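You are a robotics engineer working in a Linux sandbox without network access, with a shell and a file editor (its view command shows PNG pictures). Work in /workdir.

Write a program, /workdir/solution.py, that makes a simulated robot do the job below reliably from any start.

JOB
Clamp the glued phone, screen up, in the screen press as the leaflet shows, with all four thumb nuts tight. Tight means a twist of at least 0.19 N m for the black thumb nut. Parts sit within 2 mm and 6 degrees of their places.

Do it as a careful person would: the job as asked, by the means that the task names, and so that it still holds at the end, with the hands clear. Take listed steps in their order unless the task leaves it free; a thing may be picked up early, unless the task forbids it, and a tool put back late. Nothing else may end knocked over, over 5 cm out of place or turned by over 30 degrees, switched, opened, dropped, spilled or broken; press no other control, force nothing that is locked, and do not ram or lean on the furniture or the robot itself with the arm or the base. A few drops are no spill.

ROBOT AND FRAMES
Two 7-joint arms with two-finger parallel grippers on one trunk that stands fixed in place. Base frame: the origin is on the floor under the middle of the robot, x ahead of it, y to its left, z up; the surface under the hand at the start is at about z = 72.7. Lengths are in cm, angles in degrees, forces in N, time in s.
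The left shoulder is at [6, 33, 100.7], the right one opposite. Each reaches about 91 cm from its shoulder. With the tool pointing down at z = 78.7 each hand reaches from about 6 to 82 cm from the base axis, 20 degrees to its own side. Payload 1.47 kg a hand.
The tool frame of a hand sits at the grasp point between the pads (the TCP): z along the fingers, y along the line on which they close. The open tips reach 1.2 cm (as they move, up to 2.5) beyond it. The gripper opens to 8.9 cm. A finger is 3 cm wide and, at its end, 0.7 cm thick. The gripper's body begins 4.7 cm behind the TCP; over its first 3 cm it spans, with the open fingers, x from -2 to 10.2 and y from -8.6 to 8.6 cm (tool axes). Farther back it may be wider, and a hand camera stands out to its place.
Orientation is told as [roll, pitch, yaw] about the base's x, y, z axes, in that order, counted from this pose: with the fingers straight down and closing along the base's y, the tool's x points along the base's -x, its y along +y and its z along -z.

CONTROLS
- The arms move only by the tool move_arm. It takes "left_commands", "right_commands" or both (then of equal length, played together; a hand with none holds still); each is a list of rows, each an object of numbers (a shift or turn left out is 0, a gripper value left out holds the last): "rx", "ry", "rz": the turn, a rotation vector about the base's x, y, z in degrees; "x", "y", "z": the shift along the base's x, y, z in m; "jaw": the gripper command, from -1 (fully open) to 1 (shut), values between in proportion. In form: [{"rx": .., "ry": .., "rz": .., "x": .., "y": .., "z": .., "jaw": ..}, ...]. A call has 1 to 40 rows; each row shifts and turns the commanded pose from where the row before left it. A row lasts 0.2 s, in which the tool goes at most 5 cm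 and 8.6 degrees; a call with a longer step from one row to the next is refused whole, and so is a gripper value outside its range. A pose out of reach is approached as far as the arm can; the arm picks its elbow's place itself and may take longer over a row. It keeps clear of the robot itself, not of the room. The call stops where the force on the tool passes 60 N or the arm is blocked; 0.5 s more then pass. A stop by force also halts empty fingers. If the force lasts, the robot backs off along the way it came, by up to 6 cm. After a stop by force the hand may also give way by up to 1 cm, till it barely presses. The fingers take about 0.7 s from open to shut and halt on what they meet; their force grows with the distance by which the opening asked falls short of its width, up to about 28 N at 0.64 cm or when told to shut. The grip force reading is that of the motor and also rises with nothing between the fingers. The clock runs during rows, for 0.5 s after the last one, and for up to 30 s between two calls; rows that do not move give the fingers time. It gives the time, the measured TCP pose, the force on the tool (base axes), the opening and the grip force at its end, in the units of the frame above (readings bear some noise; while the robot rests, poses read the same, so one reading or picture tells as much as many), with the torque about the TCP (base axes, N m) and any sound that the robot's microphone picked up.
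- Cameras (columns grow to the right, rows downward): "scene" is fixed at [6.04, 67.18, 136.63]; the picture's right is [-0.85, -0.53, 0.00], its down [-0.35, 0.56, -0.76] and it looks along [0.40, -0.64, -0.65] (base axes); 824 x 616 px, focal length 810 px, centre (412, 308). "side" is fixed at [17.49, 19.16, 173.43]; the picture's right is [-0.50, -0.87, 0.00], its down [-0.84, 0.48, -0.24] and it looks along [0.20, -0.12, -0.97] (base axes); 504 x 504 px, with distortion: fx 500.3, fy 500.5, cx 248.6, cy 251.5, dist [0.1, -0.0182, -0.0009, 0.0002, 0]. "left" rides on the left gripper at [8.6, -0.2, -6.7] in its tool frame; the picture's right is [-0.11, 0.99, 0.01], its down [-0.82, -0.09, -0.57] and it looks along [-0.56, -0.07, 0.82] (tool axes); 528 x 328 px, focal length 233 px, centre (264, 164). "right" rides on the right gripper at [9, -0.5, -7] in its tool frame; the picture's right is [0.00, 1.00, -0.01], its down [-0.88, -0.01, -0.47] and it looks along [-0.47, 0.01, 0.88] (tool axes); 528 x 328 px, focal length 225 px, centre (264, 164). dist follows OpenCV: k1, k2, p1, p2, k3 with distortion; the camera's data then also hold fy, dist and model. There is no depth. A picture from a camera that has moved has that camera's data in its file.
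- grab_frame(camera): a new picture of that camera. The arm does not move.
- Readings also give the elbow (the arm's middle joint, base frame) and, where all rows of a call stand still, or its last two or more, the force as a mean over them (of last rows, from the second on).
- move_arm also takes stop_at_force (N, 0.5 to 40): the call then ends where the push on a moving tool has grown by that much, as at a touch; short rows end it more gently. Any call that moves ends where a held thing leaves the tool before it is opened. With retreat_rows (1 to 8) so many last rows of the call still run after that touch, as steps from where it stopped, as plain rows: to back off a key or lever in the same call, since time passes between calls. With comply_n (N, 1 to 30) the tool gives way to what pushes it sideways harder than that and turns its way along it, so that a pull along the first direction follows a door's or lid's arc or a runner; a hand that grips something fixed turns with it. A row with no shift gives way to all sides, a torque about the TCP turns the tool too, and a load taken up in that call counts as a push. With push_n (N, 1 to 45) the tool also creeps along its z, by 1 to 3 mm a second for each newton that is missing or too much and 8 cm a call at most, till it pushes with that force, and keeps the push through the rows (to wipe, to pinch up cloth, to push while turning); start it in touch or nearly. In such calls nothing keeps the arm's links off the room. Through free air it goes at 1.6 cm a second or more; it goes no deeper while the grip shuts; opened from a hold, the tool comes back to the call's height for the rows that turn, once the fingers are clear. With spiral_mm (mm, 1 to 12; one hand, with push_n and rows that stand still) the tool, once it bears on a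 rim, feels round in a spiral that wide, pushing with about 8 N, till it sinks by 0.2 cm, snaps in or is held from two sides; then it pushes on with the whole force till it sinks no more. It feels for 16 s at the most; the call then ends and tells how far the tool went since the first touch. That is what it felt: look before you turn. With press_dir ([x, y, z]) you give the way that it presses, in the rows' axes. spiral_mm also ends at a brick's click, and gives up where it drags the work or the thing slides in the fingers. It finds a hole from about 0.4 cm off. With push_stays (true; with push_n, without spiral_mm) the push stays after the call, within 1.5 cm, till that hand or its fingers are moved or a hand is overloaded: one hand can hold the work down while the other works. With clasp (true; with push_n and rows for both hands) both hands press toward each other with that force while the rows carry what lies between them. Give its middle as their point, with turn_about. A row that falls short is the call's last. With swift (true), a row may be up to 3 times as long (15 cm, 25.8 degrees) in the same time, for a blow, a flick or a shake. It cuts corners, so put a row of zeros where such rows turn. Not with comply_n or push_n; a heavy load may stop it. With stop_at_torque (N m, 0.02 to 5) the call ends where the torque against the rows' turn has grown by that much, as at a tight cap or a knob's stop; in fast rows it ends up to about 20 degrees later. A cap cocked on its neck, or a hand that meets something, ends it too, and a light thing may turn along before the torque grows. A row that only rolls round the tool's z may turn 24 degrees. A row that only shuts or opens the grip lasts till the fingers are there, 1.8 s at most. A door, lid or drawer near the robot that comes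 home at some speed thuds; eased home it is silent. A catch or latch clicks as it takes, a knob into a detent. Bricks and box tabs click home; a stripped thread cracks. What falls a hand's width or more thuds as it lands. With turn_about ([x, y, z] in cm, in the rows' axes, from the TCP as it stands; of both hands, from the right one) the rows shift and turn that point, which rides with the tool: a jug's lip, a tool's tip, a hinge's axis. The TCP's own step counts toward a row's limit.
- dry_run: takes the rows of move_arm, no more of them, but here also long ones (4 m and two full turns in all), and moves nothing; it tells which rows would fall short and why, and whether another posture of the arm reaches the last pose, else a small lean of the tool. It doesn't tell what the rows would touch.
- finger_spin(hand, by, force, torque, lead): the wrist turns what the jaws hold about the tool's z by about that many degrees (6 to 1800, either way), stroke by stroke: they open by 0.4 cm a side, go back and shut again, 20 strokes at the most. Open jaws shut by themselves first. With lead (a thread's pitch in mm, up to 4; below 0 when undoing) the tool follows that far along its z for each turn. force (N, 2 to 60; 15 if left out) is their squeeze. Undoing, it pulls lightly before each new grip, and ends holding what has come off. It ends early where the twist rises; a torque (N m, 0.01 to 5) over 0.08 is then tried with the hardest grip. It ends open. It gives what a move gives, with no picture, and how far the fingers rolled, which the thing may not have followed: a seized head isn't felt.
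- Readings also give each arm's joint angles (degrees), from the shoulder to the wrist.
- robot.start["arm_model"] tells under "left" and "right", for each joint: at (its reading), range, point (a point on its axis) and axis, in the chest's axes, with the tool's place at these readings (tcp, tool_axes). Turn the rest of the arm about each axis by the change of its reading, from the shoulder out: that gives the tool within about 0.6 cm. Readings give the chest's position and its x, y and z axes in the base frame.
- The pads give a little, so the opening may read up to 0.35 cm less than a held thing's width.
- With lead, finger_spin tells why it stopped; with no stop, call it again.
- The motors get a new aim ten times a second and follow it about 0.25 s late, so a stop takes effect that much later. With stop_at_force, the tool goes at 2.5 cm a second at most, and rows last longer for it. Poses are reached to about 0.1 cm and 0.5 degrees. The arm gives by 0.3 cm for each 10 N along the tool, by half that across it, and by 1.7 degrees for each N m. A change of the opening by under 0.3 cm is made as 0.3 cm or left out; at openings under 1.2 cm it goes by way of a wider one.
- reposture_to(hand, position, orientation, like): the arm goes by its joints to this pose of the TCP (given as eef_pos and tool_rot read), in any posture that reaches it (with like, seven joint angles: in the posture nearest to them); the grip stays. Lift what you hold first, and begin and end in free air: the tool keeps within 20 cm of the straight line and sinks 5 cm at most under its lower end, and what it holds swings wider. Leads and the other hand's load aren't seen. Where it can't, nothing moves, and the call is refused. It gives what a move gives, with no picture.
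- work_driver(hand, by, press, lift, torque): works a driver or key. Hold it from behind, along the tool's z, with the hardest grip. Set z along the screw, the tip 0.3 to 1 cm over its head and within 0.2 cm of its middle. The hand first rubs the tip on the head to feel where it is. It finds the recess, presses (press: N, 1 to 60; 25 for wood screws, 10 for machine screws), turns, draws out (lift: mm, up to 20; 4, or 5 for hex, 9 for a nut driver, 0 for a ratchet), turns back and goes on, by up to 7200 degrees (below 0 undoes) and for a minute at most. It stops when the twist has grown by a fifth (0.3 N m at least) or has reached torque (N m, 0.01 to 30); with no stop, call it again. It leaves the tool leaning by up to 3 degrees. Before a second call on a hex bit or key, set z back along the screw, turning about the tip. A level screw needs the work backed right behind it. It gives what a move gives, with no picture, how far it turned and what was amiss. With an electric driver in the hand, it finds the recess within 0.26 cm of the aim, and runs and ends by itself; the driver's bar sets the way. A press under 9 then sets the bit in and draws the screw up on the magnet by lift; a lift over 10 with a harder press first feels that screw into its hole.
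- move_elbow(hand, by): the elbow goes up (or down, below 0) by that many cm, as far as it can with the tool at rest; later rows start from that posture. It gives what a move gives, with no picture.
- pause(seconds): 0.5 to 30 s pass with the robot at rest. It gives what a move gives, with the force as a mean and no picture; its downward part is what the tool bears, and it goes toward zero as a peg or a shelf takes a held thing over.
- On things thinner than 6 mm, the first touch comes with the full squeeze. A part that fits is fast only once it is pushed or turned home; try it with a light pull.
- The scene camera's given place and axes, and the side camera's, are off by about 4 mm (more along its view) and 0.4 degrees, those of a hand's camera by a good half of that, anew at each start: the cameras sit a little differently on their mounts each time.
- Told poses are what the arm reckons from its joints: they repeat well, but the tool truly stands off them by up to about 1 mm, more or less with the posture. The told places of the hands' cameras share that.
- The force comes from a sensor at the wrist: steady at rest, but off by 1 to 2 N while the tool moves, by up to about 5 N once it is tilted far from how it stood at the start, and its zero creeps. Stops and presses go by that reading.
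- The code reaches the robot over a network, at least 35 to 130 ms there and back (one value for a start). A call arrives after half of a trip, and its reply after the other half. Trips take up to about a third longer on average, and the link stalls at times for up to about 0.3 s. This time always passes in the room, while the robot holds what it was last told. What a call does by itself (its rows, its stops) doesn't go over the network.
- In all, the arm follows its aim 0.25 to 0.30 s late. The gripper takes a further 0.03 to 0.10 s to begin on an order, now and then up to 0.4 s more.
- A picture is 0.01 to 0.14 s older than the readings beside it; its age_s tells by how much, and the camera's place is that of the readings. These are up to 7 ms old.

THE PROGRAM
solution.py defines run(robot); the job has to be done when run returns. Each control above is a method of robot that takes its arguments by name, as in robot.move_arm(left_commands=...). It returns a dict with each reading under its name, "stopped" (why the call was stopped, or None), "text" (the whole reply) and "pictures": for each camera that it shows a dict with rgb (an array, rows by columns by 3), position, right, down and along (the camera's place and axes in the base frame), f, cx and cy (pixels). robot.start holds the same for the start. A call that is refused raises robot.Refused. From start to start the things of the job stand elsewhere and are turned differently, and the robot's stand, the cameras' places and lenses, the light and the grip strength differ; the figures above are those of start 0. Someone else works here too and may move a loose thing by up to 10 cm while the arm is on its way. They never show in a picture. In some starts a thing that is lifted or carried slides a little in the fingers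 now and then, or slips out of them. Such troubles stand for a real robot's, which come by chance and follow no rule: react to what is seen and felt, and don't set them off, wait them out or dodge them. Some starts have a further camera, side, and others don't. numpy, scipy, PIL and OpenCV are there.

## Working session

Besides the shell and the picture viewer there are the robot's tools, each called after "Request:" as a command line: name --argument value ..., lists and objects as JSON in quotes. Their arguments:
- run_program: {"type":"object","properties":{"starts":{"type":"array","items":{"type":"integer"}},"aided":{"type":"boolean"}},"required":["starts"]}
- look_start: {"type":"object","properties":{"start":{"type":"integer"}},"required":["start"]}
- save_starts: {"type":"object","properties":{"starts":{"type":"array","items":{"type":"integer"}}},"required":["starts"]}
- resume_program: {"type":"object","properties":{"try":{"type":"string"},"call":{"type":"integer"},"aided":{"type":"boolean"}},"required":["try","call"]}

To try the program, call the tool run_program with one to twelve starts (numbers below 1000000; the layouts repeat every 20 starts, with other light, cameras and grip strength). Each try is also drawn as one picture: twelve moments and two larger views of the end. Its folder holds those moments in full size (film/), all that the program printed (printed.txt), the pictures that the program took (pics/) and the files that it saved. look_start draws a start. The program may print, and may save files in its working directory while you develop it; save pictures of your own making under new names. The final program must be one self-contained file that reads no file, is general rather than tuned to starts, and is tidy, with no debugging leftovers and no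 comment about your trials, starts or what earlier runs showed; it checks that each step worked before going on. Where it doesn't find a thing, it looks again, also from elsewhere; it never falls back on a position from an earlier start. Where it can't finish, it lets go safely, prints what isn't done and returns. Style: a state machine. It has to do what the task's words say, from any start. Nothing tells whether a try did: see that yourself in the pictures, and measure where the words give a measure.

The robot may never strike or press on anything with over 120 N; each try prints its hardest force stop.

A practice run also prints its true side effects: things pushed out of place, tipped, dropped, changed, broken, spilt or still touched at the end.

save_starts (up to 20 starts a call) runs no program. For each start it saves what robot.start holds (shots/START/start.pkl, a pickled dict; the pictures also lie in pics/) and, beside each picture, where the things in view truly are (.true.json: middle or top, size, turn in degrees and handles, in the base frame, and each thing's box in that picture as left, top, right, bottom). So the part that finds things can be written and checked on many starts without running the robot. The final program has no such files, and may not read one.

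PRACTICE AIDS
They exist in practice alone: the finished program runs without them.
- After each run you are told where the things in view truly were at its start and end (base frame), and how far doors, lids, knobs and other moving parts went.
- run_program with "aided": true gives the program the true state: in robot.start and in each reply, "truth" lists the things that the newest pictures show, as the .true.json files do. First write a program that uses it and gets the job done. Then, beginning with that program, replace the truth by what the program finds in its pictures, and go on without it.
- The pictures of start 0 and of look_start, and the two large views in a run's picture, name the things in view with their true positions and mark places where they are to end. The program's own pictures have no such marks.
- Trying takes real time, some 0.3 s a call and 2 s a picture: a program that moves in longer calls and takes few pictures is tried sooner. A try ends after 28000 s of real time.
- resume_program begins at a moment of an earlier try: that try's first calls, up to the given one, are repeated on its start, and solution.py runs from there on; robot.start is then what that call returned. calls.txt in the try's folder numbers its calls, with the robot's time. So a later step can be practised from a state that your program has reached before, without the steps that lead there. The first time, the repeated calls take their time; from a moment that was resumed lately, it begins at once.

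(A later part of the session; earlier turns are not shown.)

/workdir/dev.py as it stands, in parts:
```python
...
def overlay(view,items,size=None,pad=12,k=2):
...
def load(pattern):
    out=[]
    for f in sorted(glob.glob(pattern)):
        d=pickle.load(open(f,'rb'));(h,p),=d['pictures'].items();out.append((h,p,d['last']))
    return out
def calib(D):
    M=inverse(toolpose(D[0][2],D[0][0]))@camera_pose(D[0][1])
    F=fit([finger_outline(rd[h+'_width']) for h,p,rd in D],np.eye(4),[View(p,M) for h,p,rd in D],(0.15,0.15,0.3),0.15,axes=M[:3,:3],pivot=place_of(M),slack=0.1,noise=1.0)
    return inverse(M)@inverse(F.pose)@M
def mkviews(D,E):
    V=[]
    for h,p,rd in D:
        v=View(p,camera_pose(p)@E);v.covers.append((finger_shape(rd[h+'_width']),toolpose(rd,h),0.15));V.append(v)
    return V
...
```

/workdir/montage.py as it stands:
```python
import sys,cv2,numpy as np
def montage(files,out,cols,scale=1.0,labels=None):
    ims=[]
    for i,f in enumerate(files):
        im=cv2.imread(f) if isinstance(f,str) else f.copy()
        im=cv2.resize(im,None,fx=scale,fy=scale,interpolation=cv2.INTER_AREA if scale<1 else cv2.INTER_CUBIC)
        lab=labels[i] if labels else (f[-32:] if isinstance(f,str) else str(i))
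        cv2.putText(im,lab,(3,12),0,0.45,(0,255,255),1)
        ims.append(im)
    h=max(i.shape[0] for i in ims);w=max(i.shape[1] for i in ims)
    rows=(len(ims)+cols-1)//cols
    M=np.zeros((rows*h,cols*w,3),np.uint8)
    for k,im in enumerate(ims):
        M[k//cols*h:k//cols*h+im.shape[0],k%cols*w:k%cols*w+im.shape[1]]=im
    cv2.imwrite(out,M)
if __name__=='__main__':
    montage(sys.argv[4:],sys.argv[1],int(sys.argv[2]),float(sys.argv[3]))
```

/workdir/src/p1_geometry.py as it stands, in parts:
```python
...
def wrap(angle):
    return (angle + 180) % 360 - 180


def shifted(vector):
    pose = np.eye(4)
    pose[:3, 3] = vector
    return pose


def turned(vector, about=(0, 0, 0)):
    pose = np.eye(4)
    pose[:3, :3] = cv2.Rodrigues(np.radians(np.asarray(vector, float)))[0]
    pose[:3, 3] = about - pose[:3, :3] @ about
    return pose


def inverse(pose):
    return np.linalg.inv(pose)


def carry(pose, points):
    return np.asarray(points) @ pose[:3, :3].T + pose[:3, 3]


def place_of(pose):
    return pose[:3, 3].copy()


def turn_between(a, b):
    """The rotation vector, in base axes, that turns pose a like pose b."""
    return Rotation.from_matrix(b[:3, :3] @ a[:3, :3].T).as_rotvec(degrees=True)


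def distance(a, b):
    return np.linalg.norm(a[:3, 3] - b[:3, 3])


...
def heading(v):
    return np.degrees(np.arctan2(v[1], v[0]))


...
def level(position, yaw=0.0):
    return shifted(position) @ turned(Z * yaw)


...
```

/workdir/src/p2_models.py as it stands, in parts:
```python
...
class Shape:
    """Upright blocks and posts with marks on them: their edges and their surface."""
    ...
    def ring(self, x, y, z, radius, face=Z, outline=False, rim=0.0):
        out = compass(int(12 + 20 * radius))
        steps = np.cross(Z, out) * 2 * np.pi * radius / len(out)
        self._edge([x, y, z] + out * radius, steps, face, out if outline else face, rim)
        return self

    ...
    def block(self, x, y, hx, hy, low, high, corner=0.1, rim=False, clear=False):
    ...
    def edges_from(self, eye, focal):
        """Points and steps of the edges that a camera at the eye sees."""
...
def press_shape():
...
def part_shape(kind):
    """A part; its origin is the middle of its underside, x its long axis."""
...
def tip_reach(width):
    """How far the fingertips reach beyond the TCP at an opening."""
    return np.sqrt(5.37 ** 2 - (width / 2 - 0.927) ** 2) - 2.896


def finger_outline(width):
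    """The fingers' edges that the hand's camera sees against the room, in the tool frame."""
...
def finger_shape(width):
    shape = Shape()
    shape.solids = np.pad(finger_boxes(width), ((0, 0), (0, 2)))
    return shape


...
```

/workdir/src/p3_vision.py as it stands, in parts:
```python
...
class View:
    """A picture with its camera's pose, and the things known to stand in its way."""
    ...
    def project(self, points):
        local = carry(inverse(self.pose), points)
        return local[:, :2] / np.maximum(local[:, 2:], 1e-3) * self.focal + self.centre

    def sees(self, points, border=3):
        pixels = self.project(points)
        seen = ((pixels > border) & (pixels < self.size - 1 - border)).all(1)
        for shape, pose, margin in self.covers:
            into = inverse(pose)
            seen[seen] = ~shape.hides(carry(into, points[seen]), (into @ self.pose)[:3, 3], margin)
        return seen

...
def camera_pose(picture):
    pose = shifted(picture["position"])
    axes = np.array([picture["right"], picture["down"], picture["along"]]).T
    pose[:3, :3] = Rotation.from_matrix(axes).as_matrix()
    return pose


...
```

```bash
cd /workdir; cat > src/p5_arm.py <<'EOF'
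# ---------------------------------------------------------------- arms

DOWN = np.diag([-1.0, 1.0, -1.0, 1.0])  # the tool at roll, pitch and yaw 0
FULL_OPEN = 8.88


class Setback(Exception):
    """A step did not go as meant."""


def tool_pose(position, yaw, lean=0.0):
    """At yaw 180 the camera is on the far side of the hand; leaning raises it."""
    return level(position, yaw) @ DOWN @ turned(Y * lean)


def tool_yaw(pose):
    return heading(pose[:3, 1]) - 90


def rows_for(poses):
    """Rows of move_arm that lead from the first of these poses through the others."""
    return [dict(zip(("x", "y", "z", "rx", "ry", "rz"),
                     np.r_[(place_of(b) - place_of(a)) / 100, turn_between(a, b)].tolist()))
            for a, b in zip(poses, poses[1:])]


class Arm:
    def __init__(self, robot, name):
        self.robot, self.name = robot, name
        self.side = 1 if name == "left" else -1
        self.shoulder = np.array([6.0, 33.0 * self.side, 100.7])
        self.home = tool_pose([34, 43 * self.side, 106], 180, 10)
        self.readings = robot.start
        self.mount_error = np.eye(4)

    def read(self, key):
        return np.array(self.readings[f"{self.name}_{key}"], float)

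    @property
    def pose(self):
        pose = shifted(self.read("eef_pos"))
        pose[:3, :3] = Rotation.from_euler("xyz", self.read("tool_rot"), degrees=True).as_matrix()
        return pose @ DOWN

    @property
    def width(self):
        return float(self.read("width"))

    def wrist(self, pose):
        return carry(pose, -24.7 * Z) - self.shoulder

    def twist(self, pose):
        """About how far the last joint is from the middle of its range."""
        return wrap(tool_yaw(pose) - heading(self.wrist(pose)) - 180)

    def spare_reach(self, pose):
        wrist = self.wrist(pose)
        axial = wrist @ pose[:3, 2]
        span = np.hypot(np.sqrt(wrist @ wrist - axial ** 2) - 7.6, axial)
        return min(63.5 - span, span - 16)

    def between(self, start, goal, step=3.5, turn=7.5):
        """Poses along a straight way that turns the hand the way its last joint can."""
        spin = self.twist(goal) - self.twist(start) + wrap(
            heading(self.wrist(goal)) - heading(self.wrist(start)))
        swing = turn_between(start, turned(-Z * spin) @ goal)
        count = int(max(distance(start, goal) / step, np.hypot(spin, np.linalg.norm(swing)) / turn))
        way = place_of(goal) - place_of(start)
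        return [shifted(way * s) @ turned(Z * spin * s, place_of(start))
                @ turned(swing * s, place_of(start)) @ start
                for s in np.linspace(0, 1, count + 2)[1:]]

    def call(self, control, **arguments):
        """Use a control; gives why it was stopped, or None."""
        self.readings = getattr(self.robot, control)(**arguments)
        return self.readings["stopped"]

    def play(self, rows, **options):
        for first in range(0, len(rows), 40):
            stopped = self.call("move_arm", **{f"{self.name}_commands": rows[first:first + 40]},
                                **options)
            if stopped:
                return stopped
        return None

    def follow(self, poses, width=None, **options):
        """Go through the poses and come to rest; gives why it was stopped, or None."""
        rows = rows_for([self.pose] + poses) + [{}, {}]
        if width is not None:
            rows[0]["jaw"] = float(np.clip(1 - 2 * width / FULL_OPEN, -1, 1))
        return self.play(rows, **options)

    def go(self, goal, width=None, step=3.5, **options):
        return self.follow(self.between(self.pose, goal, step), width, **options)

    def picture(self):
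        return self.robot.grab_frame(camera=self.name)["pictures"][self.name]

    def view_of(self, picture, pose, width):
        view = View(picture, camera_pose(picture) @ self.mount_error)
        view.covers.append((finger_shape(width), pose, 0.02))
        return view

    def look(self):
        return self.view_of(self.picture(), self.pose, self.width)

    def calibrate(self, shots):
        """Find how the camera truly sits from the fingers in its (picture, pose, width) shots."""
        mounts = [inverse(pose) @ camera_pose(picture) for picture, pose, _ in shots]
        views = [View(picture, mount) for (picture, _, _), mount in zip(shots, mounts)]
        mount = mounts[0]
        fingers = fit([finger_outline(width) for _, _, width in shots], np.eye(4), views,
                      (0.15, 0.15, 0.3), 0.2, axes=mount[:3, :3], pivot=place_of(mount),
                      slack=0.1, noise=0.8)
        if fingers.score > 0.6:
            self.mount_error = inverse(fingers.pose @ mount) @ mount
        log("mount", self.name, place_of(self.mount_error), turn_between(np.eye(4), self.mount_error), fingers.score)  #DBG

    def unwind(self):
        """From anywhere in free air, take the usual posture at the resting place."""
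        turn = Rotation.from_matrix((self.home @ DOWN)[:3, :3]).as_euler("xyz", degrees=True)
        self.call("reposture_to", hand=self.name, position=place_of(self.home).tolist(),
                  orientation=turn.tolist(), like=[-20, -25, 0, 125, 0, 70, -20])


EOF
cat > dbg.py <<'EOF'
import pickle, time, os
np.set_printoptions(precision=2, suppress=True, linewidth=250)
CALLS = [0]
def log(*a):
    with open("log.txt", "a") as f:
        print(f"[{CALLS[0]}]", *[round(float(x), 3) if isinstance(x, (float, np.floating)) else x for x in a], file=f)
class Counted:
    def __init__(s, r):
        s.r, s.start, s.Refused, s.last = r, r.start, r.Refused, r.start
    def __getattr__(s, n):
        if n.startswith('__'): raise AttributeError(n)
        def f(**k):
            CALLS[0] += 1
            o = getattr(s.r, n)(**k)
            if n == "grab_frame":
                pickle.dump(dict(o, last={k: v for k, v in s.last.items() if k != "pictures"}), open(f"v{CALLS[0]:04d}.pkl", "wb"))
            elif n != "dry_run":
                s.last = o
                if o["stopped"]: log("  stop:", o["stopped"][:170])
            return o
        return f
EOF
cat > x4.py <<'EOF'
def run(robot):
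    robot=Counted(robot)
    print(os.getcwd(), os.path.exists('/workdir/dbg.py'))
    L,R=Arm(robot,'left'),Arm(robot,'right')
    for a in (L,R):
        p=a.pose;p[:3,3]=[38,36*a.side,106];a.follow([shifted((place_of(p)-place_of(a.pose))*s)@a.pose for s in np.linspace(0,1,16)[1:]])
    for a in (L,R): a.unwind();log(a.read('joint angles'))
    aim=R.pose
    def mv(goal,step=3.5,width=None,n=2,**k):
        nonlocal aim
        rows=rows_for([aim]+R.between(aim,goal,step))+[{} for _ in range(n)]
        if width is not None: rows[0]['jaw']=1-2*width/8.88
        st=R.play(rows,**k);aim=goal if not st else R.pose
        log('err',place_of(R.pose)-place_of(goal),turn_between(goal,R.pose),R.read('force'),R.width)
    for yaw,lean in((180,0),(120,15),(260,0)):
        mv(tool_pose([45,-18,88],180,0),width=0.8)
        g=tool_pose([50,0,86],yaw,lean);mv(g)
        mv(shifted([0,0,-2])@g)
        for d in([.1,0,-2],[.1,.1,-2],[.1,.1,-2.5],[.1,.1,-3],[.1,.1,-4]): mv(shifted(d)@g,step=.15,stop_at_force=4)
        mv(g)
    for lean,x in((0,43),(10,43),(20,43),(30,43),(45,43),(60,43.5),(-10,57),(-20,57),(-28,57)):
        y=0.45+1.5;yaw=180
        if lean<0: x,y,yaw=49.85,-3,90
        c=np.array([-1.5*np.sign(lean),0,tip_reach(.8)])
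        g=tool_pose([x,y,74.7],yaw,lean)@shifted(-c)
        if lean<0: g=shifted([0,6,0])@g
        mv(shifted(Z*8)@g);mv(shifted(Z*.6)@g,step=.5,stop_at_force=4)
        mv(shifted(-Z*.6)@g,step=.05,stop_at_force=3);log('TOUCH',lean,carry(R.pose,c)[2]-74.7,R.read('force'),R.read('ft_torque'),R.read('joint angles'))
        mv(shifted(Z*8)@g)
    mv(tool_pose([45,-5,100],180,0),width=3)
    L.go(tool_pose([45,24,104],90,90));L.picture()
    mv(tool_pose([45,-5,100],270,0),width=3);L.picture()
    mv(tool_pose([45,-5,100],270,0),width=7);L.picture()
EOF
cat > build.sh <<'EOF'
#!/bin/bash
# build.sh [extra.py] : debug build
cd /workdir
if [ -n "$1" ]; then cat src/p1*.py dbg.py src/p[2-9]*.py "$1" > solution.py; else cat src/p1*.py dbg.py src/p[2-9]*.py > solution.py; fi
python -m py_compile solution.py
EOF
chmod +x build.sh; ./build.sh x4.py; echo 'def log(*a): print(*a)' >> dev.py
```

```text
(no output)
```

Request:
run_program --starts '[0]'

```text
start 0: the program ran to its end; ended at 180 s after 74 calls; force stops 0; side effects: none; picture: runs/007_start0/film.png
truly, at the start (base frame, cm): brass dowel middle [40.8, 18.8, 74.8], turned 30.0 degrees; brass dowel middle [33.8, -16.8, 74.8], turned -158.0 degrees; blue mould middle [52.1, 14.2, 74.7], turned -86.0 degrees; glued phone middle [51.9, 22.0, 74.7], turned 90.0 degrees; foam pad middle [51.0, 30.6, 74.6], turned -90.0 degrees; clear pressure plate middle [54.8, -14.7, 75.7], turned 90.0 degrees; red stop sleeve middle [31.2, 4.5, 73.7], turned 5.0 degrees; white washer middle [42.0, -9.9, 74.5], turned 89.0 degrees; red stop sleeve middle [35.5, 20.7, 74.4], turned -158.0 degrees; white washer middle [41.9, -15.8, 74.5], turned 88.0 degrees; red stop sleeve middle [34.5, 37.0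, 73.7], turned -9.0 degrees; white washer middle [41.8, -21.8, 74.5], turned -89.0 degrees; red stop sleeve middle [33.8, 28.3, 74.4], turned -11.0 degrees; white washer middle [41.8, -27.9, 74.5], turned -99.0 degrees; black thumb nut middle [33.8, -11.4, 74.2], turned -125.0 degrees; black thumb nut middle [46.8, -27.5, 74.2], turned 166.0 degrees
truly, at the end (base frame, cm): brass dowel middle [40.8, 18.8, 74.8], turned 30.0 degrees; brass dowel middle [33.8, -16.8, 74.8], turned -158.0 degrees; blue mould middle [52.1, 14.2, 74.7], turned -86.0 degrees; glued phone middle [51.9, 22.0, 74.7], turned 90.0 degrees; foam pad middle [51.0, 30.6, 74.6], turned -90.0 degrees; clear pressure plate middle [54.8, -14.7, 75.7], turned 90.0 degrees; red stop sleeve middle [31.2, 4.5, 73.7], turned 5.0 degrees; white washer middle [42.0, -9.9, 74.5], turned 89.0 degrees; red stop sleeve middle [35.5, 20.7, 74.4], turned -158.0 degrees; white washer middle [41.9, -15.8, 74.5], turned 88.0 degrees; red stop sleeve middle [34.5, 37.0, 73.7], turned -9.0 degrees; white washer middle [41.8, -21.8, 74.5], turned -89.0 degrees; red stop sleeve middle [33.8, 28.3, 74.4], turned -11.0 degrees; white washer middle [41.8, -27.9, 74.5], turned -99.0 degrees; black thumb nut middle [33.8, -11.4, 74.2], turned -125.0 degrees; black thumb nut middle [46.8, -27.5, 74.2], turned 166.0 degrees
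/workdir/runs/007_start0 True
```

```bash
cd /workdir; cat runs/007_start0/log.txt | cut -c1-170 | awk 'NR<32 || /TOUCH/ || (/stop/ && n++<1)'; head -5 runs/007_start0/calls.txt | cut -c1-200; python montage.py tmp/m.png 2 1.5 $(ls runs/007_start0/pics/*left.png | grep -v 000)
```

```text
[3] [-22.3 -44.1  -0.2 140.7   3.9  74.4 -23.2]
[4] [-23.4 -44.3   0.3 141.    4.6  74.1 -24.1]
[5] err [-0.01  0.05 -0.02] [-0.1  0.1  0. ] [ 0.   0.1 -0.2] 0.75
[6] err [-0.04 -0.03 -0.03] [-0.2  0.1  0. ] [-0.1  0.  -0.1] 0.75
[7] err [-0.03  0.02  0.  ] [-0.2  0.1  0. ] [ 0.1 -0.1  0.2] 0.8
[8] err [ 0.02 -0.02  0.01] [-0.2  0.1  0. ] [0.  0.1 0.1] 0.75
[9] err [-0.03 -0.02  0.01] [-0.2  0.1  0. ] [0.  0.1 0.1] 0.75
[10] err [-0.02 -0.03  0.05] [-0.2  0.1  0. ] [-0.1  0.   0.2] 0.75
[11] err [ 0.01 -0.02  0.06] [-0.2  0.1  0. ] [0.  0.3 0.2] 0.75
[12] err [-0.02  0.01  0.06] [-0.2  0.1  0. ] [ 0.  -0.1  0.3] 0.75
[13] err [-0.05 -0.02  0.08] [-0.2  0.1  0. ] [-0.1 -0.1 -0.1] 0.75
[14] err [-0.06  0.    0.05] [-0.1  0.2  0. ] [0.  0.2 0.1] 0.75
[15] err [-0.01 -0.01  0.05] [-0.01  0.22 -0.05] [ 0.  -0.1 -0.1] 0.75
[16] err [-0.04 -0.01  0.13] [-0.01  0.22 -0.05] [ 0.2 -0.1  0.1] 0.8
[17] err [ 0.01 -0.02  0.11] [-0.01  0.22 -0.05] [0.1 0.  0. ] 0.75
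[18] err [ 0.03 -0.01  0.12] [-0.01  0.22 -0.05] [-0.1  0.1  0. ] 0.75
[19] err [0.06 0.   0.06] [-0.01  0.22 -0.05] [0.  0.2 0. ] 0.75
[20] err [0.06 0.03 0.15] [-0.01  0.22 -0.05] [ 0.  -0.1  0. ] 0.8
[21] err [0.04 0.   0.13] [-0.01  0.22 -0.05] [0.  0.2 0.1] 0.75
[22] err [-0.03  0.    0.15] [-0.01  0.22 -0.05] [ 0.1 -0.1 -0.4] 0.75
[23] err [-0.04  0.04  0.11] [-0.   0.1  0.1] [ 0.   0.3 -0.1] 0.75
[24] err [-0.05  0.03  0.12] [-0.21 -0.06 -0.1 ] [-0.1  0.1 -0.1] 0.75
[25] err [-0.06  0.04  0.08] [-0.21 -0.06 -0.1 ] [ 0.   0.  -0.1] 0.75
[26] err [-0.04  0.03  0.12] [-0.21 -0.06 -0.1 ] [-0.4  0.  -0.1] 0.75
[27] err [-0.06  0.    0.11] [-0.21 -0.06 -0.1 ] [-0.2  0.1 -0.3] 0.75
[28] err [-0.09  0.    0.2 ] [-0.21 -0.06 -0.1 ] [0.  0.1 0.1] 0.75
[29] err [-0.04  0.03  0.16] [-0.21 -0.06 -0.1 ] [-0.1  0.2  0.3] 0.75
[30] err [0.01 0.06 0.19] [-0.21 -0.06 -0.1 ] [-0.1  0.2  0.2] 0.8
[31] err [-0.09  0.01  0.19] [-0.21 -0.06 -0.1 ] [ 0.1  0.  -0.1] 0.75
[32] err [-0.08  0.05  0.11] [-0.1  0.2 -0.2] [-0.1  0.   0. ] 0.75
[33] err [-0.09  0.04  0.23] [-0.1  0.2 -0.1] [-0.3  0.1  0.1] 0.75
[34]   stop: stopped in row 18 (right hand): the force on the tool changed by as much as was asked; the commanded pose now lies on the row's line, as far along as the too
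[34] TOUCH 0 0.162 [-0.1  0.   0.7] [-0.04  0.   -0.01] [ 13.6  28.4  30.7 118.7 -22.8  38.9  59.4]
[38] TOUCH 10 0.169 [-0.1  0.1  0.5] [-0.04  0.01  0.  ] [ 18.7  25.5  25.3 122.8 -35.1  30.9  71. ]
[42] TOUCH 20 0.168 [-0.3  0.1  0. ] [-0.03 -0.04  0.  ] [ 24.6  22.5  20.2 127.2 -53.9  26.3  90.3]
[46] TOUCH 30 0.21 [-0.1  0.2  0.3] [-0.01 -0.01  0.01] [ 28.7  21.3  17.8 129.4 -76.3  27.2 113.2]
[50] TOUCH 45 0.223 [-0.1  0.2  0.8] [-0.03 -0.01 -0.01] [ 34.3  22.1  19.7 132.2 -98.6  41.4 139. ]
[54] TOUCH 60 0.229 [-0.1  0.   0.5] [-0.01 -0.02  0.02] [  39.7   26.7   21.2  134.4 -109.6   59.7  154.1]
[58] TOUCH -10 0.157 [-0.1  0.   0.2] [ 0.   -0.02 -0.03] [ 14.9  34.1  24.8 110.1 -10.1  32.7 133.5]
[62] TOUCH -20 0.156 [0.  0.2 0.3] [-0.04  0.02  0.  ] [  6.6  33.4  30.7 116.4   1.9  23.3 119.9]
[66] TOUCH -28 0.115 [-0.6  0.1  0.7] [-0.03 -0.03 -0.03] [ -0.3  34.6  36.6 119.9  14.7  17.8 104.9]
1 4.0 s move_arm
2 8.1 s move_arm
3 12.5 s reposture_to
4 16.3 s reposture_to
5 19.4 s move_arm
```

View /workdir/tmp/m.png

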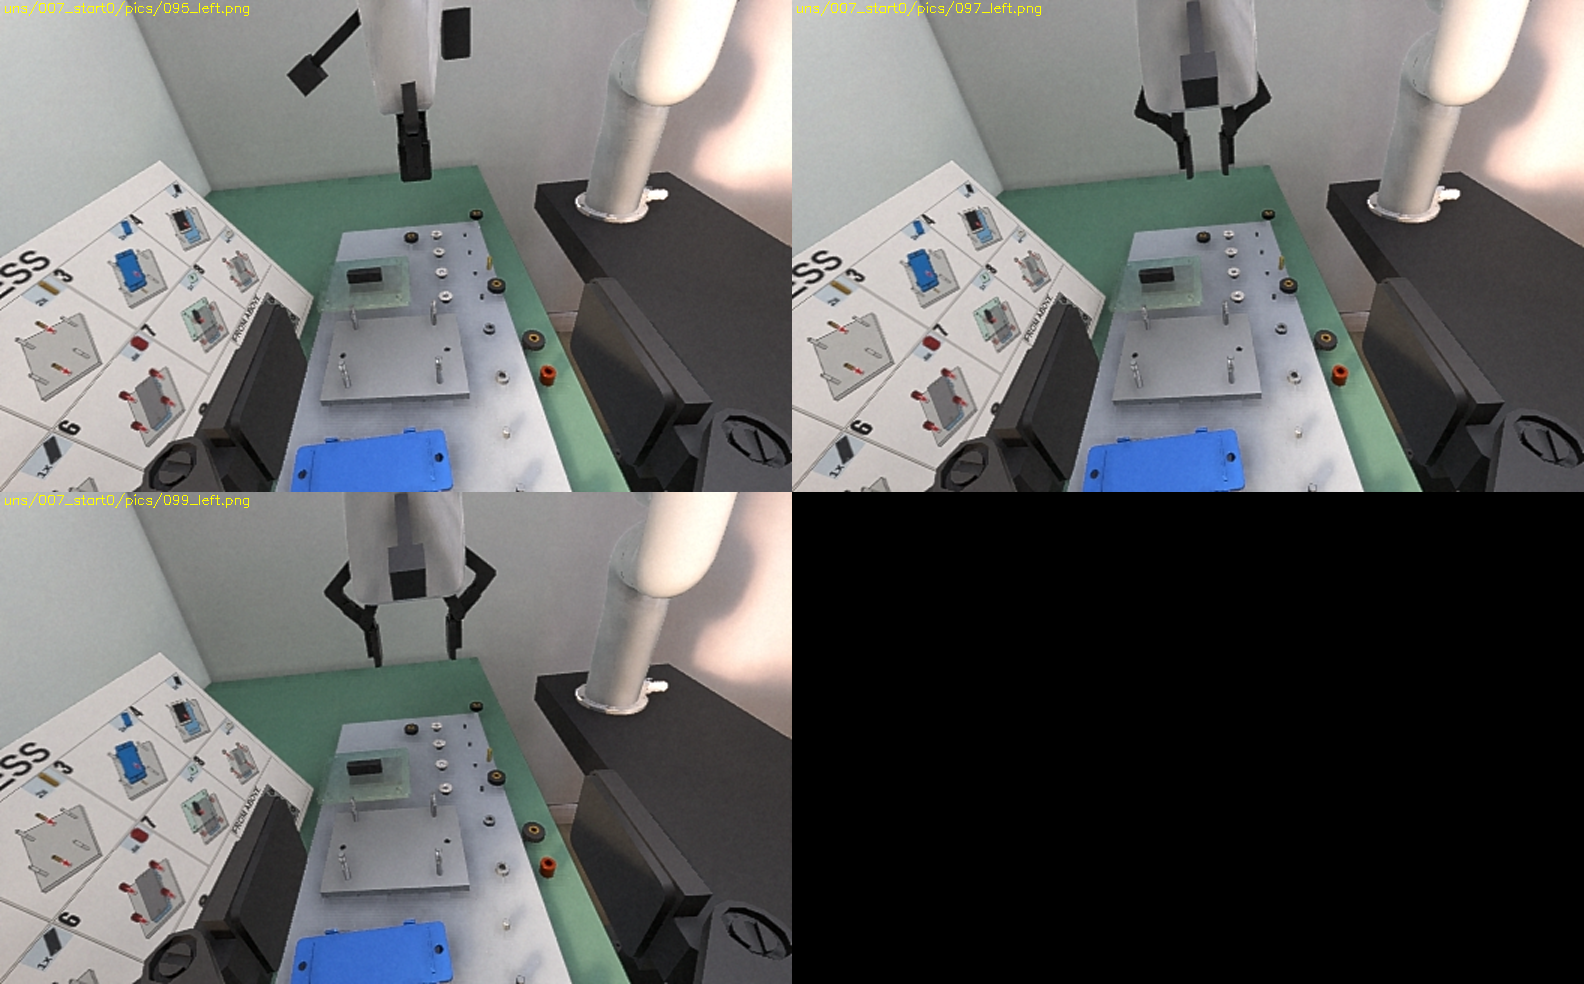

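```bash
cd /workdir; grep -n -i -B2 -A3 "stopped in" runs/004_start0/printed.txt runs/005_start0/printed.txt | cut -c1-330 | head -30; sed -n 32,38p runs/007_start0/log.txt | cut -c1-150
```

```text
runs/005_start0/printed.txt-53-go right [51.5  1.5 83. ] -> [51.52, 1.44, 82.89] [-0.2, 0.0, 0.1] F [-0.3, 0.3, 0.1] w 0.0 None t 83.9
runs/005_start0/printed.txt-54-go right [51.5  1.5 78.5] -> [51.53, 1.53, 78.6] [0.0, -0.1, 0.1] F [0.5, 0.2, 0.2] w 0.0 None t 85.0
runs/005_start0/printed.txt:55:  t 88.7 [51.51, 1.5, 77.31] [0.0, -0.1, 0.1] [0.1, 0.4, 0.3] [-0.05, 0.02, -0.01] [54.7, 35.7, -19.6, 103.4, 16.4, 43.6, -153.5] stopped in row 16 (right hand): the force on the tool changed by as much as was asked; the commanded pose now lies on the row's line, as far along as the tool got
runs/005_start0/printed.txt-56-0.0
runs/005_start0/printed.txt-57-  t 89.8 [51.51, 1.5, 77.31] [0.0, -0.1, 0.1] [0.1, 0.3, 0.1] [-0.05, 0.02, -0.01] [54.7, 35.7, -19.6, 103.5, 16.4, 43.5, -153.5] None
runs/005_start0/printed.txt-58-  t 91.3 [51.46, 1.49, 77.8] [0.0, -0.1, 0.1] [0.2, 0.1, -0.3] [-0.03, 0.03, -0.01] [54.8, 35.1, -19.7, 103.5, 16.1, 44.1, -153.3] None
runs/005_start0/printed.txt-59-go right [51.5  1.5 83. ] -> [51.52, 1.51, 82.98] [0.0, -0.2, 0.1] F [0.1, 0.0, -0.4] w 2.2 None t 92.3
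runs/005_start0/printed.txt-60-go right [51.5  1.5 78.5] -> [51.52, 1.64, 78.54] [0.3, 0.3, -0.3] F [0.1, 0.6, 0.4] w 2.2 None t 93.4
runs/005_start0/printed.txt:61:  t 96.9 [51.54, 1.55, 77.43] [0.2, 0.3, -0.4] [-0.3, 0.1, 0.6] [-0.07, -0.02, -0.01] [54.2, 35.7, -19.2, 103.1, 16.5, 44.1, -153.3] stopped in row 14 (right hand): the force on the tool changed by as much as was asked; the commanded pose now lies on the row's line, as far along as the tool got
runs/005_start0/printed.txt-62-2.2
runs/005_start0/printed.txt-63-  t 98.0 [51.55, 1.57, 77.43] [0.3, 0.3, -0.4] [-0.2, 0.3, 0.2] [-0.06, -0.02, -0.01] [54.1, 35.7, -19.2, 103.1, 16.6, 44.1, -153.4] None
runs/005_start0/printed.txt-64-  t 99.4 [51.52, 1.56, 77.95] [0.3, 0.3, -0.4] [0.0, 0.1, -0.3] [-0.02, 0.01, -0.01] [54.2, 35.0, -19.3, 103.1, 16.3, 44.6, -153.2] None
runs/005_start0/printed.txt-65-go right [51.5  1.5 83. ] -> [51.47, 1.48, 82.94] [0.0, -0.1, 0.2] F [-0.4, 0.0, -0.3] w 4.4 None t 100.5
runs/005_start0/printed.txt-66-go right [51.5  1.5 78.5] -> [51.53, 1.47, 78.54] [0.0, -0.1, 0.2] F [0.0, 0.4, 0.0] w 4.4 None t 101.5
runs/005_start0/printed.txt:67:  t 105.1 [51.55, 1.51, 77.25] [-0.1, 0.0, 0.2] [0.0, 0.1, 0.4] [-0.04, -0.03, 0.0] [54.1, 35.8, -19.0, 103.2, 15.9, 43.6, -153.4] stopped in row 15 (right hand): the force on the tool changed by as much as was asked; the commanded pose now lies on the row's line, as far along as the tool got
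runs/005_start0/printed.txt-68-4.4
runs/005_start0/printed.txt-69-  t 106.2 [51.55, 1.51, 77.26] [0.0, 0.0, 0.2] [0.0, 0.0, 0.1] [-0.02, 0.0, -0.01] [54.1, 35.7, -19.0, 103.3, 15.9, 43.6, -153.4] None
runs/005_start0/printed.txt-70-  t 107.7 [51.54, 1.51, 77.75] [0.0, 0.0, 0.2] [0.0, 0.0, -0.1] [-0.01, 0.0, -0.01] [54.1, 35.1, -19.1, 103.3, 15.6, 44.1, -153.2] None
runs/005_start0/printed.txt-71-go right [51.5  1.5 83. ] -> [51.48, 1.45, 82.96] [-0.1, 0.1, -0.2] F [0.1, 0.2, -0.1] w 0.0 None t 109.3
runs/005_start0/printed.txt-72-go right [51.5  1.5 78.5] -> [51.53, 1.46, 78.56] [0.0, -0.1, -0.2] F [0.2, -0.3, 0.2] w 0.0 None t 110.4
runs/005_start0/printed.txt:73:  t 112.7 [51.5, 1.52, 77.32] [0.0, 0.0, -0.1] [-0.3, 0.2, 0.5] [-0.04, -0.01, 0.0] [54.1, 35.6, -19.0, 103.4, 15.9, 43.6, -153.0] stopped in row 8 (right hand): the force on the tool changed by as much as was asked; the commanded pose now lies on the row's line, as far along as the tool got
runs/005_start0/printed.txt-74-0.0
runs/005_start0/printed.txt-75-  t 113.7 [51.51, 1.52, 77.32] [0.0, 0.0, -0.1] [-0.1, 0.3, 0.2] [-0.05, -0.01, -0.02] [54.1, 35.6, -19.0, 103.4, 15.9, 43.6, -153.0] None
runs/005_start0/printed.txt-76-go right [51.5  1.5 83. ] -> [51.49, 1.51, 83.04] [0.1, -0.2, -0.2] F [-0.2, -0.1, 0.0] w 6.72 None t 114.8
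runs/005_start0/printed.txt-77-go right [51.5  1.5 78.5] -> [51.54, 1.51, 78.53] [-0.1, 0.2, 0.3] F [0.4, -0.2, 0.6] w 6.72 None t 115.9
runs/005_start0/printed.txt:78:  t 118.5 [51.5, 1.5, 76.82] [-0.1, 0.2, 0.3] [-0.1, 0.1, 0.4] [-0.04, -0.02, -0.01] [53.5, 36.2, -18.4, 103.1, 15.7, 43.4, -153.4] stopped in row 10 (right hand): the force on the tool changed by as much as was asked; the commanded pose now lies on the row's line, as far along as the tool got
runs/005_start0/printed.txt-79-6.72
runs/005_start0/printed.txt-80-  t 119.6 [51.5, 1.51, 76.83] [-0.1, 0.2, 0.3] [0.0, 0.0, 0.2] [-0.04, -0.02, -0.01] [53.5, 36.2, -18.3, 103.1, 15.7, 43.4, -153.4] None
runs/005_start0/printed.txt-81-go right [51.5  1.5 83. ] -> [51.5, 1.46, 82.98] [0.0, -0.1, -0.2] F [-0.2, 0.2, -0.3] w 8.88 None t 120.6
runs/005_start0/printed.txt-82-go right [51.5  1.5 78.5] -> [51.54, 1.53, 78.57] [0.1, 0.0, 0.3] F [-0.1, -0.2, 0.2] w 8.88 None t 122.0
[34]   stop: stopped in row 18 (right hand): the force on the tool changed by as much as was asked; the commanded pose now lies on the row's line, as 
[34] err [-0.11  0.01  0.76] [-0.2  0.2 -0.1] [-0.1  0.   0.7] 0.8
[34] TOUCH 0 0.162 [-0.1  0.   0.7] [-0.04  0.   -0.01] [ 13.6  28.4  30.7 118.7 -22.8  38.9  59.4]
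[35] err [0.04 0.02 0.01] [ 0.   0.  -0.1] [ 0.1  0.2 -0.3] 0.75
[36] err [ 0.04  0.1  -0.  ] [-0.  -0.1 -0. ] [-0.2 -0.2  0. ] 0.75
[37] err [0.03 0.05 0.01] [0. 0. 0.] [0.  0.  0.1] 0.8
[38]   stop: stopped in row 12 (right hand): the force on the tool changed by as much as was asked; the commanded pose now lies on the row's line, as 
```

```bash
cd /workdir; cat > t7.py <<'EOF'
from dev import *
E=calib([d for d in load('runs/004_start0/j*.pkl') if d[2]['right_width']>.5]);print(place_of(E),turn_between(np.eye(4),E))
D=load('runs/005_start0/r??.pkl');V=mkviews(D,E);K=level([49.85,.45,74.7],-.3);P=press_shape()
ims=[]
for i,(v,d) in enumerate(zip(V,D)):
    f=fit(P,K,[v],.2,(.3,.3,.5))
    if f.length>250: print(i,place_of(v.pose),d[2]['right_tool_rot'],place_of(f.pose),turn_between(K,f.pose),round(f.score,2),round(f.length));ims.append(overlay(v,[(P,f.pose)],500))
f=fit(P,K,V,.2,(0,0,.5),stretch=.01,slack=.5);print(place_of(f.pose),f.scale,f.score)
montage(ims[:6],'tmp/m.png',3)
EOF
python t7.py
cat > x5.py <<'EOF'
def run(robot):
    robot=Counted(robot)
    L,R=Arm(robot,'left'),Arm(robot,'right')
    for a in (L,R):
        p=a.pose;p[:3,3]=[38,36*a.side,106];a.follow([shifted((place_of(p)-place_of(a.pose))*s)@a.pose for s in np.linspace(0,1,16)[1:]])
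    for a in (L,R): a.unwind()
    for a in (L,R):
      for p in([50,0,74.7],[37,0.3,73.5],[38,45*a.side,72.7]):
        g=tool_pose(p,180,0)@shifted(-Z*tip_reach(.8))
        a.go(shifted(Z*8)@g,.8);a.go(shifted(Z*.6)@g,step=.5,stop_at_force=4)
        a.go(shifted(-Z*.6)@g,step=.05,stop_at_force=3);print('TOUCH',a.name,p,(a.pose[2,3]-g[2,3]).round(2),a.read('force'))
        a.go(shifted(Z*8)@g)
      a.go(a.home)
EOF
./build.sh x5.py
```

```text
[ 0.   -0.1   0.16] [ 0.01 -0.06  0.01]
0 [40.35 -2.93 95.52] [-0.2, 0.1, 19.9] [49.83  0.36 74.63] [-0.14 -0.24  0.24] 0.96 911
1 [50.45  1.08 96.75] [0.1, 27.8, -0.2] [49.72  0.38 74.67] [-0.11 -0.04  0.2 ] 0.97 963
2 [41.45  1.08 92.1 ] [0.1, 0.2, 0.1] [49.81  0.4  74.68] [-0.19 -0.22  0.22] 0.95 1068
3 [44.01  5.31 97.24] [0.1, 10.1, -29.8] [49.82  0.43 74.69] [-0.18 -0.1   0.22] 0.97 883
4 [45.66 10.91 93.82] [0.0, 0.0, -59.9] [49.87  0.24 74.62] [ 0.35 -0.52  0.43] 0.7 1047
5 [51.13  2.44 96.69] [-0.2, 28.0, -90.1] [49.82  0.5  74.69] [-0.15 -0.13  0.24] 0.98 850
6 [51.1  11.61 92.04] [-0.1, -0.1, -90.2] [49.89  0.39 74.74] [-0.24 -0.14  0.24] 0.87 1212
7 [55.27  8.87 97.34] [0.0, 10.3, -120.0] [49.9   0.33 74.66] [-0.29  0.07  0.17] 0.93 858
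8 [55.05  4.05 98.46] [-0.2, 19.9, -149.9] [49.85  0.35 74.72] [-0.24  0.04  0.21] 0.97 840
9 [52.44  1.94 96.72] [0.3, 27.9, 180.0] [49.96  0.35 74.75] [-0.21  0.03  0.18] 0.97 965
10 [59.21  1.95 95.4 ] [0.0, 9.9, -179.8] [49.87  0.34 74.68] [-0.29 -0.01  0.23] 0.97 934
11 [55.46 -0.38 98.4 ] [-0.1, 20.1, 149.7] [49.95  0.31 74.77] [-0.24 -0.02  0.18] 0.97 846
12 [56.09 -5.49 97.28] [0.0, 9.9, 120.2] [49.86  0.27 74.77] [-0.18 -0.06  0.18] 0.97 869
13 [51.93 -8.58 92.03] [0.1, 0.2, 90.1] [49.8   0.36 74.74] [-0.07 -0.1   0.2 ] 0.84 1072
14 [46.25 -8.27 93.8 ] [-0.1, 0.0, 59.7] [49.75  0.5  74.71] [ 0.13 -0.4   0.04] 0.81 1017
15 [ 56.1    0.19 100.36] [-0.2, 20.0, 159.9] [49.93  0.27 74.73] [-0.28 -0.02  0.2 ] 0.98 799
16 [ 51.88   6.92 104.25] [0.4, 19.9, -99.9] [49.88  0.42 74.68] [-0.18 -0.09  0.22] 0.97 663
17 [53.66 -3.96 92.08] [-0.1, 0.3, -90.2] [49.75  0.47 74.65] [-0.17  0.08  0.21] 0.99 540
18 [ 53.59 -13.09  94.72] [0.0, 27.9, -89.8] [49.69  0.56 74.66] [ 0.04 -0.02  0.28] 0.87 833
19 [ 53.11 -14.43  94.76] [0.1, 27.9, 0.0] [49.59  0.43 74.71] [-0.18  0.02  0.22] 0.91 1305
20 [ 43.86 -14.39  92.02] [-0.2, 0.1, -0.2] [49.67  0.46 74.64] [-0.12 -0.06  0.21] 0.94 1048
21 [37.57 -4.01 91.04] [0.3, 0.1, -89.6] [49.8   0.6  74.67] [-0.16 -0.11  0.31] 0.94 412
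22 [ 37.62 -12.98  93.76] [-0.1, 27.8, -90.0] [49.99  0.83 74.44] [-0.28 -0.72 -0.11] 0.85 719
23 [ 37.08 -14.5   93.8 ] [-0.1, 27.9, -0.3] [49.89  0.55 74.75] [-0.09  0.13  0.25] 0.79 432
24 [ 27.96 -14.4   91.05] [-0.1, 0.3, 0.1] [49.69  0.54 74.77] [-0.32 -0.69 -0.09] 0.93 796
[49.84  0.4  74.68] 1.0016716057964954 0.8309803963410523
```

Request:
run_program --starts '[0]'

```text
start 0: the program ran to its end; ended at 96 s after 30 calls; force stops 0; side effects: none; picture: runs/008_start0/film.png
truly, at the start (base frame, cm): brass dowel middle [40.8, 18.8, 74.8], turned 30.0 degrees; brass dowel middle [33.8, -16.8, 74.8], turned -158.0 degrees; blue mould middle [52.1, 14.2, 74.7], turned -86.0 degrees; glued phone middle [51.9, 22.0, 74.7], turned 90.0 degrees; foam pad middle [51.0, 30.6, 74.6], turned -90.0 degrees; clear pressure plate middle [54.8, -14.7, 75.7], turned 90.0 degrees; red stop sleeve middle [31.2, 4.5, 73.7], turned 5.0 degrees; white washer middle [42.0, -9.9, 74.5], turned 89.0 degrees; red stop sleeve middle [35.5, 20.7, 74.4], turned -158.0 degrees; white washer middle [41.9, -15.8, 74.5], turned 88.0 degrees; red stop sleeve middle [34.5, 37.0, 73.7], turned -9.0 degrees; white washer middle [41.8, -21.8, 74.5], turned -89.0 degrees; red stop sleeve middle [33.8, 28.3, 74.4], turned -11.0 degrees; white washer middle [41.8, -27.9, 74.5], turned -99.0 degrees; black thumb nut middle [33.8, -11.4, 74.2], turned -125.0 degrees; black thumb nut middle [46.8, -27.5, 74.2], turned 166.0 degrees
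truly, at the end (base frame, cm): brass dowel middle [40.8, 18.8, 74.8], turned 30.0 degrees; brass dowel middle [33.8, -16.8, 74.8], turned -158.0 degrees; blue mould middle [52.1, 14.2, 74.7], turned -86.0 degrees; glued phone middle [51.9, 22.0, 74.7], turned 90.0 degrees; foam pad middle [51.0, 30.6, 74.6], turned -90.0 degrees; clear pressure plate middle [54.8, -14.7, 75.7], turned 90.0 degrees; red stop sleeve middle [31.2, 4.5, 73.7], turned 5.0 degrees; white washer middle [42.0, -9.9, 74.5], turned 89.0 degrees; red stop sleeve middle [35.5, 20.7, 74.4], turned -158.0 degrees; white washer middle [41.9, -15.8, 74.5], turned 88.0 degrees; red stop sleeve middle [34.5, 37.0, 73.7], turned -9.0 degrees; white washer middle [41.8, -21.8, 74.5], turned -89.0 degrees; red stop sleeve middle [33.8, 28.3, 74.4], turned -11.0 degrees; white washer middle [41.8, -27.9, 74.5], turned -99.0 degrees; black thumb nut middle [33.8, -11.4, 74.2], turned -125.0 degrees; black thumb nut middle [46.8, -27.5, 74.2], turned 166.0 degrees
TOUCH left [50, 0, 74.7] 0.14 [-0.1  0.2  0.5]
TOUCH left [37, 0.3, 73.5] 0.01 [-0.2  0.3  0.6]
TOUCH left [38, 45, 72.7] 0.04 [-0.2  0.1  0.2]
TOUCH right [50, 0, 74.7] 0.15 [-0.2  0.1  0.4]
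TOUCH right [37, 0.3, 73.5] 0.0 [-0.2  0.1  1. ]
TOUCH right [38, -45, 72.7] 0.07 [0.1 0.2 0.3]
```

```bash
cd /workdir; cat > t8.py <<'EOF'
from dev import *
E=calib([d for d in load('runs/004_start0/j*.pkl') if d[2]['right_width']>.5])
D=load('runs/005_start0/r??.pkl');V=mkviews(D,E);K=level([49.84,.4,74.68],-.1);P=press_shape()
ims=[]
for i in (2,6,13,17,19):
    v=V[i];f=fit(P,K,[v],.1,(.3,.3,.3))
    for p in ([6.97,0,0],[-6.97,0,0],[5.63,4.66,0],[5.63,-4.66,0],[-5.63,-4.66,0],[8.9,-6.4,-.5],[-8.9,6.4,-.5]):
        q=carry(f.pose,[p])
        if v.sees(q,25)[0]:
            u=v.project(q)[0].round().astype(int);im=cv2.resize(D[i][1]['rgb'][u[1]-20:u[1]+20,u[0]-20:u[0]+20,::-1],None,fx=6,fy=6,interpolation=cv2.INTER_CUBIC)
            e=P.edges_from((inverse(f.pose)@v.pose)[:3,3],v.focal)
            for w in (v.project(carry(f.pose,e[:,:3]))-u+20.5)*6: cv2.circle(im,(int(w[0]),int(w[1])),1,(0,255,255),-1)
            ims.append(im)
montage(ims[:18],'tmp/m.png',6)
# holes alone, relative to per-view press pose
for nm,S in (('hole+',Shape().ring(6.97,0,0,.405)),('hole-',Shape().ring(-6.97,0,0,.405))):
    W=[]
    for v in V[:18]:
        f=fit(P,K,[v],.1,(.3,.3,.3));w=copy.copy(v);w.pose=inverse(f.pose)@v.pose;w.covers=[(s,inverse(f.pose)@p,m) for s,p,m in v.covers];W.append(w)
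    f=fit(S,np.eye(4),W,.1,0,pivot=np.zeros(3),slack=.1);print(nm,place_of(f.pose),f.score)
EOF
python t8.py
```

```text
hole+ [ 0.02  0.   -0.01] 0.9841218844492711
hole- [-0.04  0.   -0.03] 0.9778620842812905
```

View /workdir/tmp/m.png

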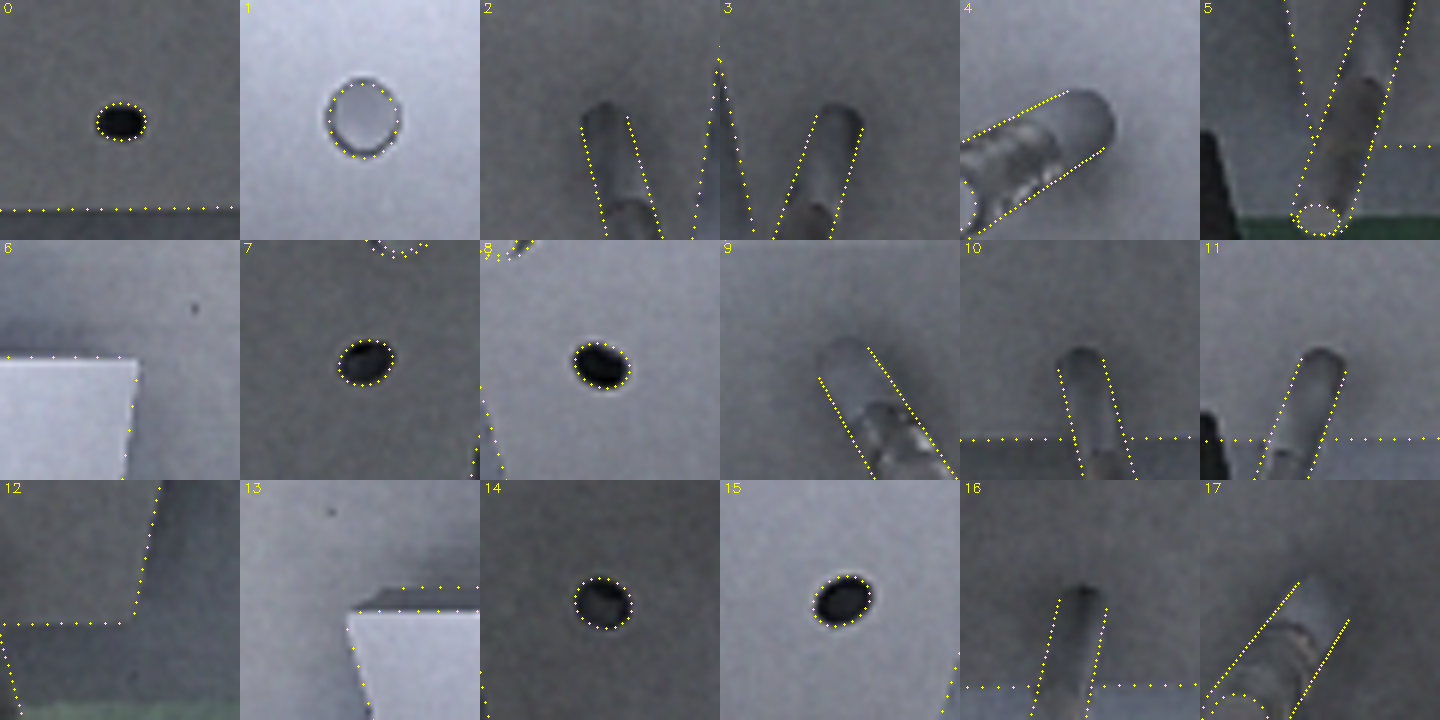

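```bash
cd /workdir; cat > t9.py <<'EOF'
from dev import *
E=calib([d for d in load('runs/004_start0/j*.pkl') if d[2]['right_width']>.5])
D=load('runs/005_start0/r??.pkl');V=mkviews(D,E);K=level([49.84,.4,74.68],-.1)
for nm,S,G in (('tray',Shape().block(*TRAY,TABLE_TOP,TRAY_TOP),K),('plate',part_shape('plate'),level([54.8,-14.7,74.3])),('washer',part_shape('washer'),level([42,-9.9,74.3])),('washer',part_shape('washer'),level([41.9,-15.8,74.3])),('nut',part_shape('nut'),level([33.8,-11.4,73.5])),('sleeve',part_shape('sleeve'),level([31.2,4.5,72.73])),('dowel',part_shape('dowel'),level([33.8,-16.8,73.5])),('mould',part_shape('mould'),level([52.1,14.2,74.3],4)),('phone',part_shape('phone'),level([51.9,22,74.3],180))):
    f=fit(S,G,V,.15,(0,0,.5),stretch=.01,slack=.5);print(nm,place_of(f.pose)-place_of(G),round(f.scale,3),round(f.score,2),round(f.length))
EOF
python t9.py
```

```text
tray [ 0.03  0.19 -0.09] 1.006 0.92 8102
plate [ 0.2  -0.15 -0.18] 1.007 0.76 11448
washer [-0.06 -0.14 -0.02] 0.95 0.82 1936
washer [ 0.05 -0.19 -0.06] 0.98 0.83 1935
nut [-0.05 -0.17 -0.06] 0.997 0.87 2144
sleeve [-0.13 -0.2  -0.15] 0.987 0.94 1217
dowel [-0.01 -0.19 -0.03] 0.99 0.84 647
mould [ 0.02 -0.05 -0.11] 1.003 0.85 9008
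phone [-0.07  0.06 -0.27] 1.004 0.98 6792
```

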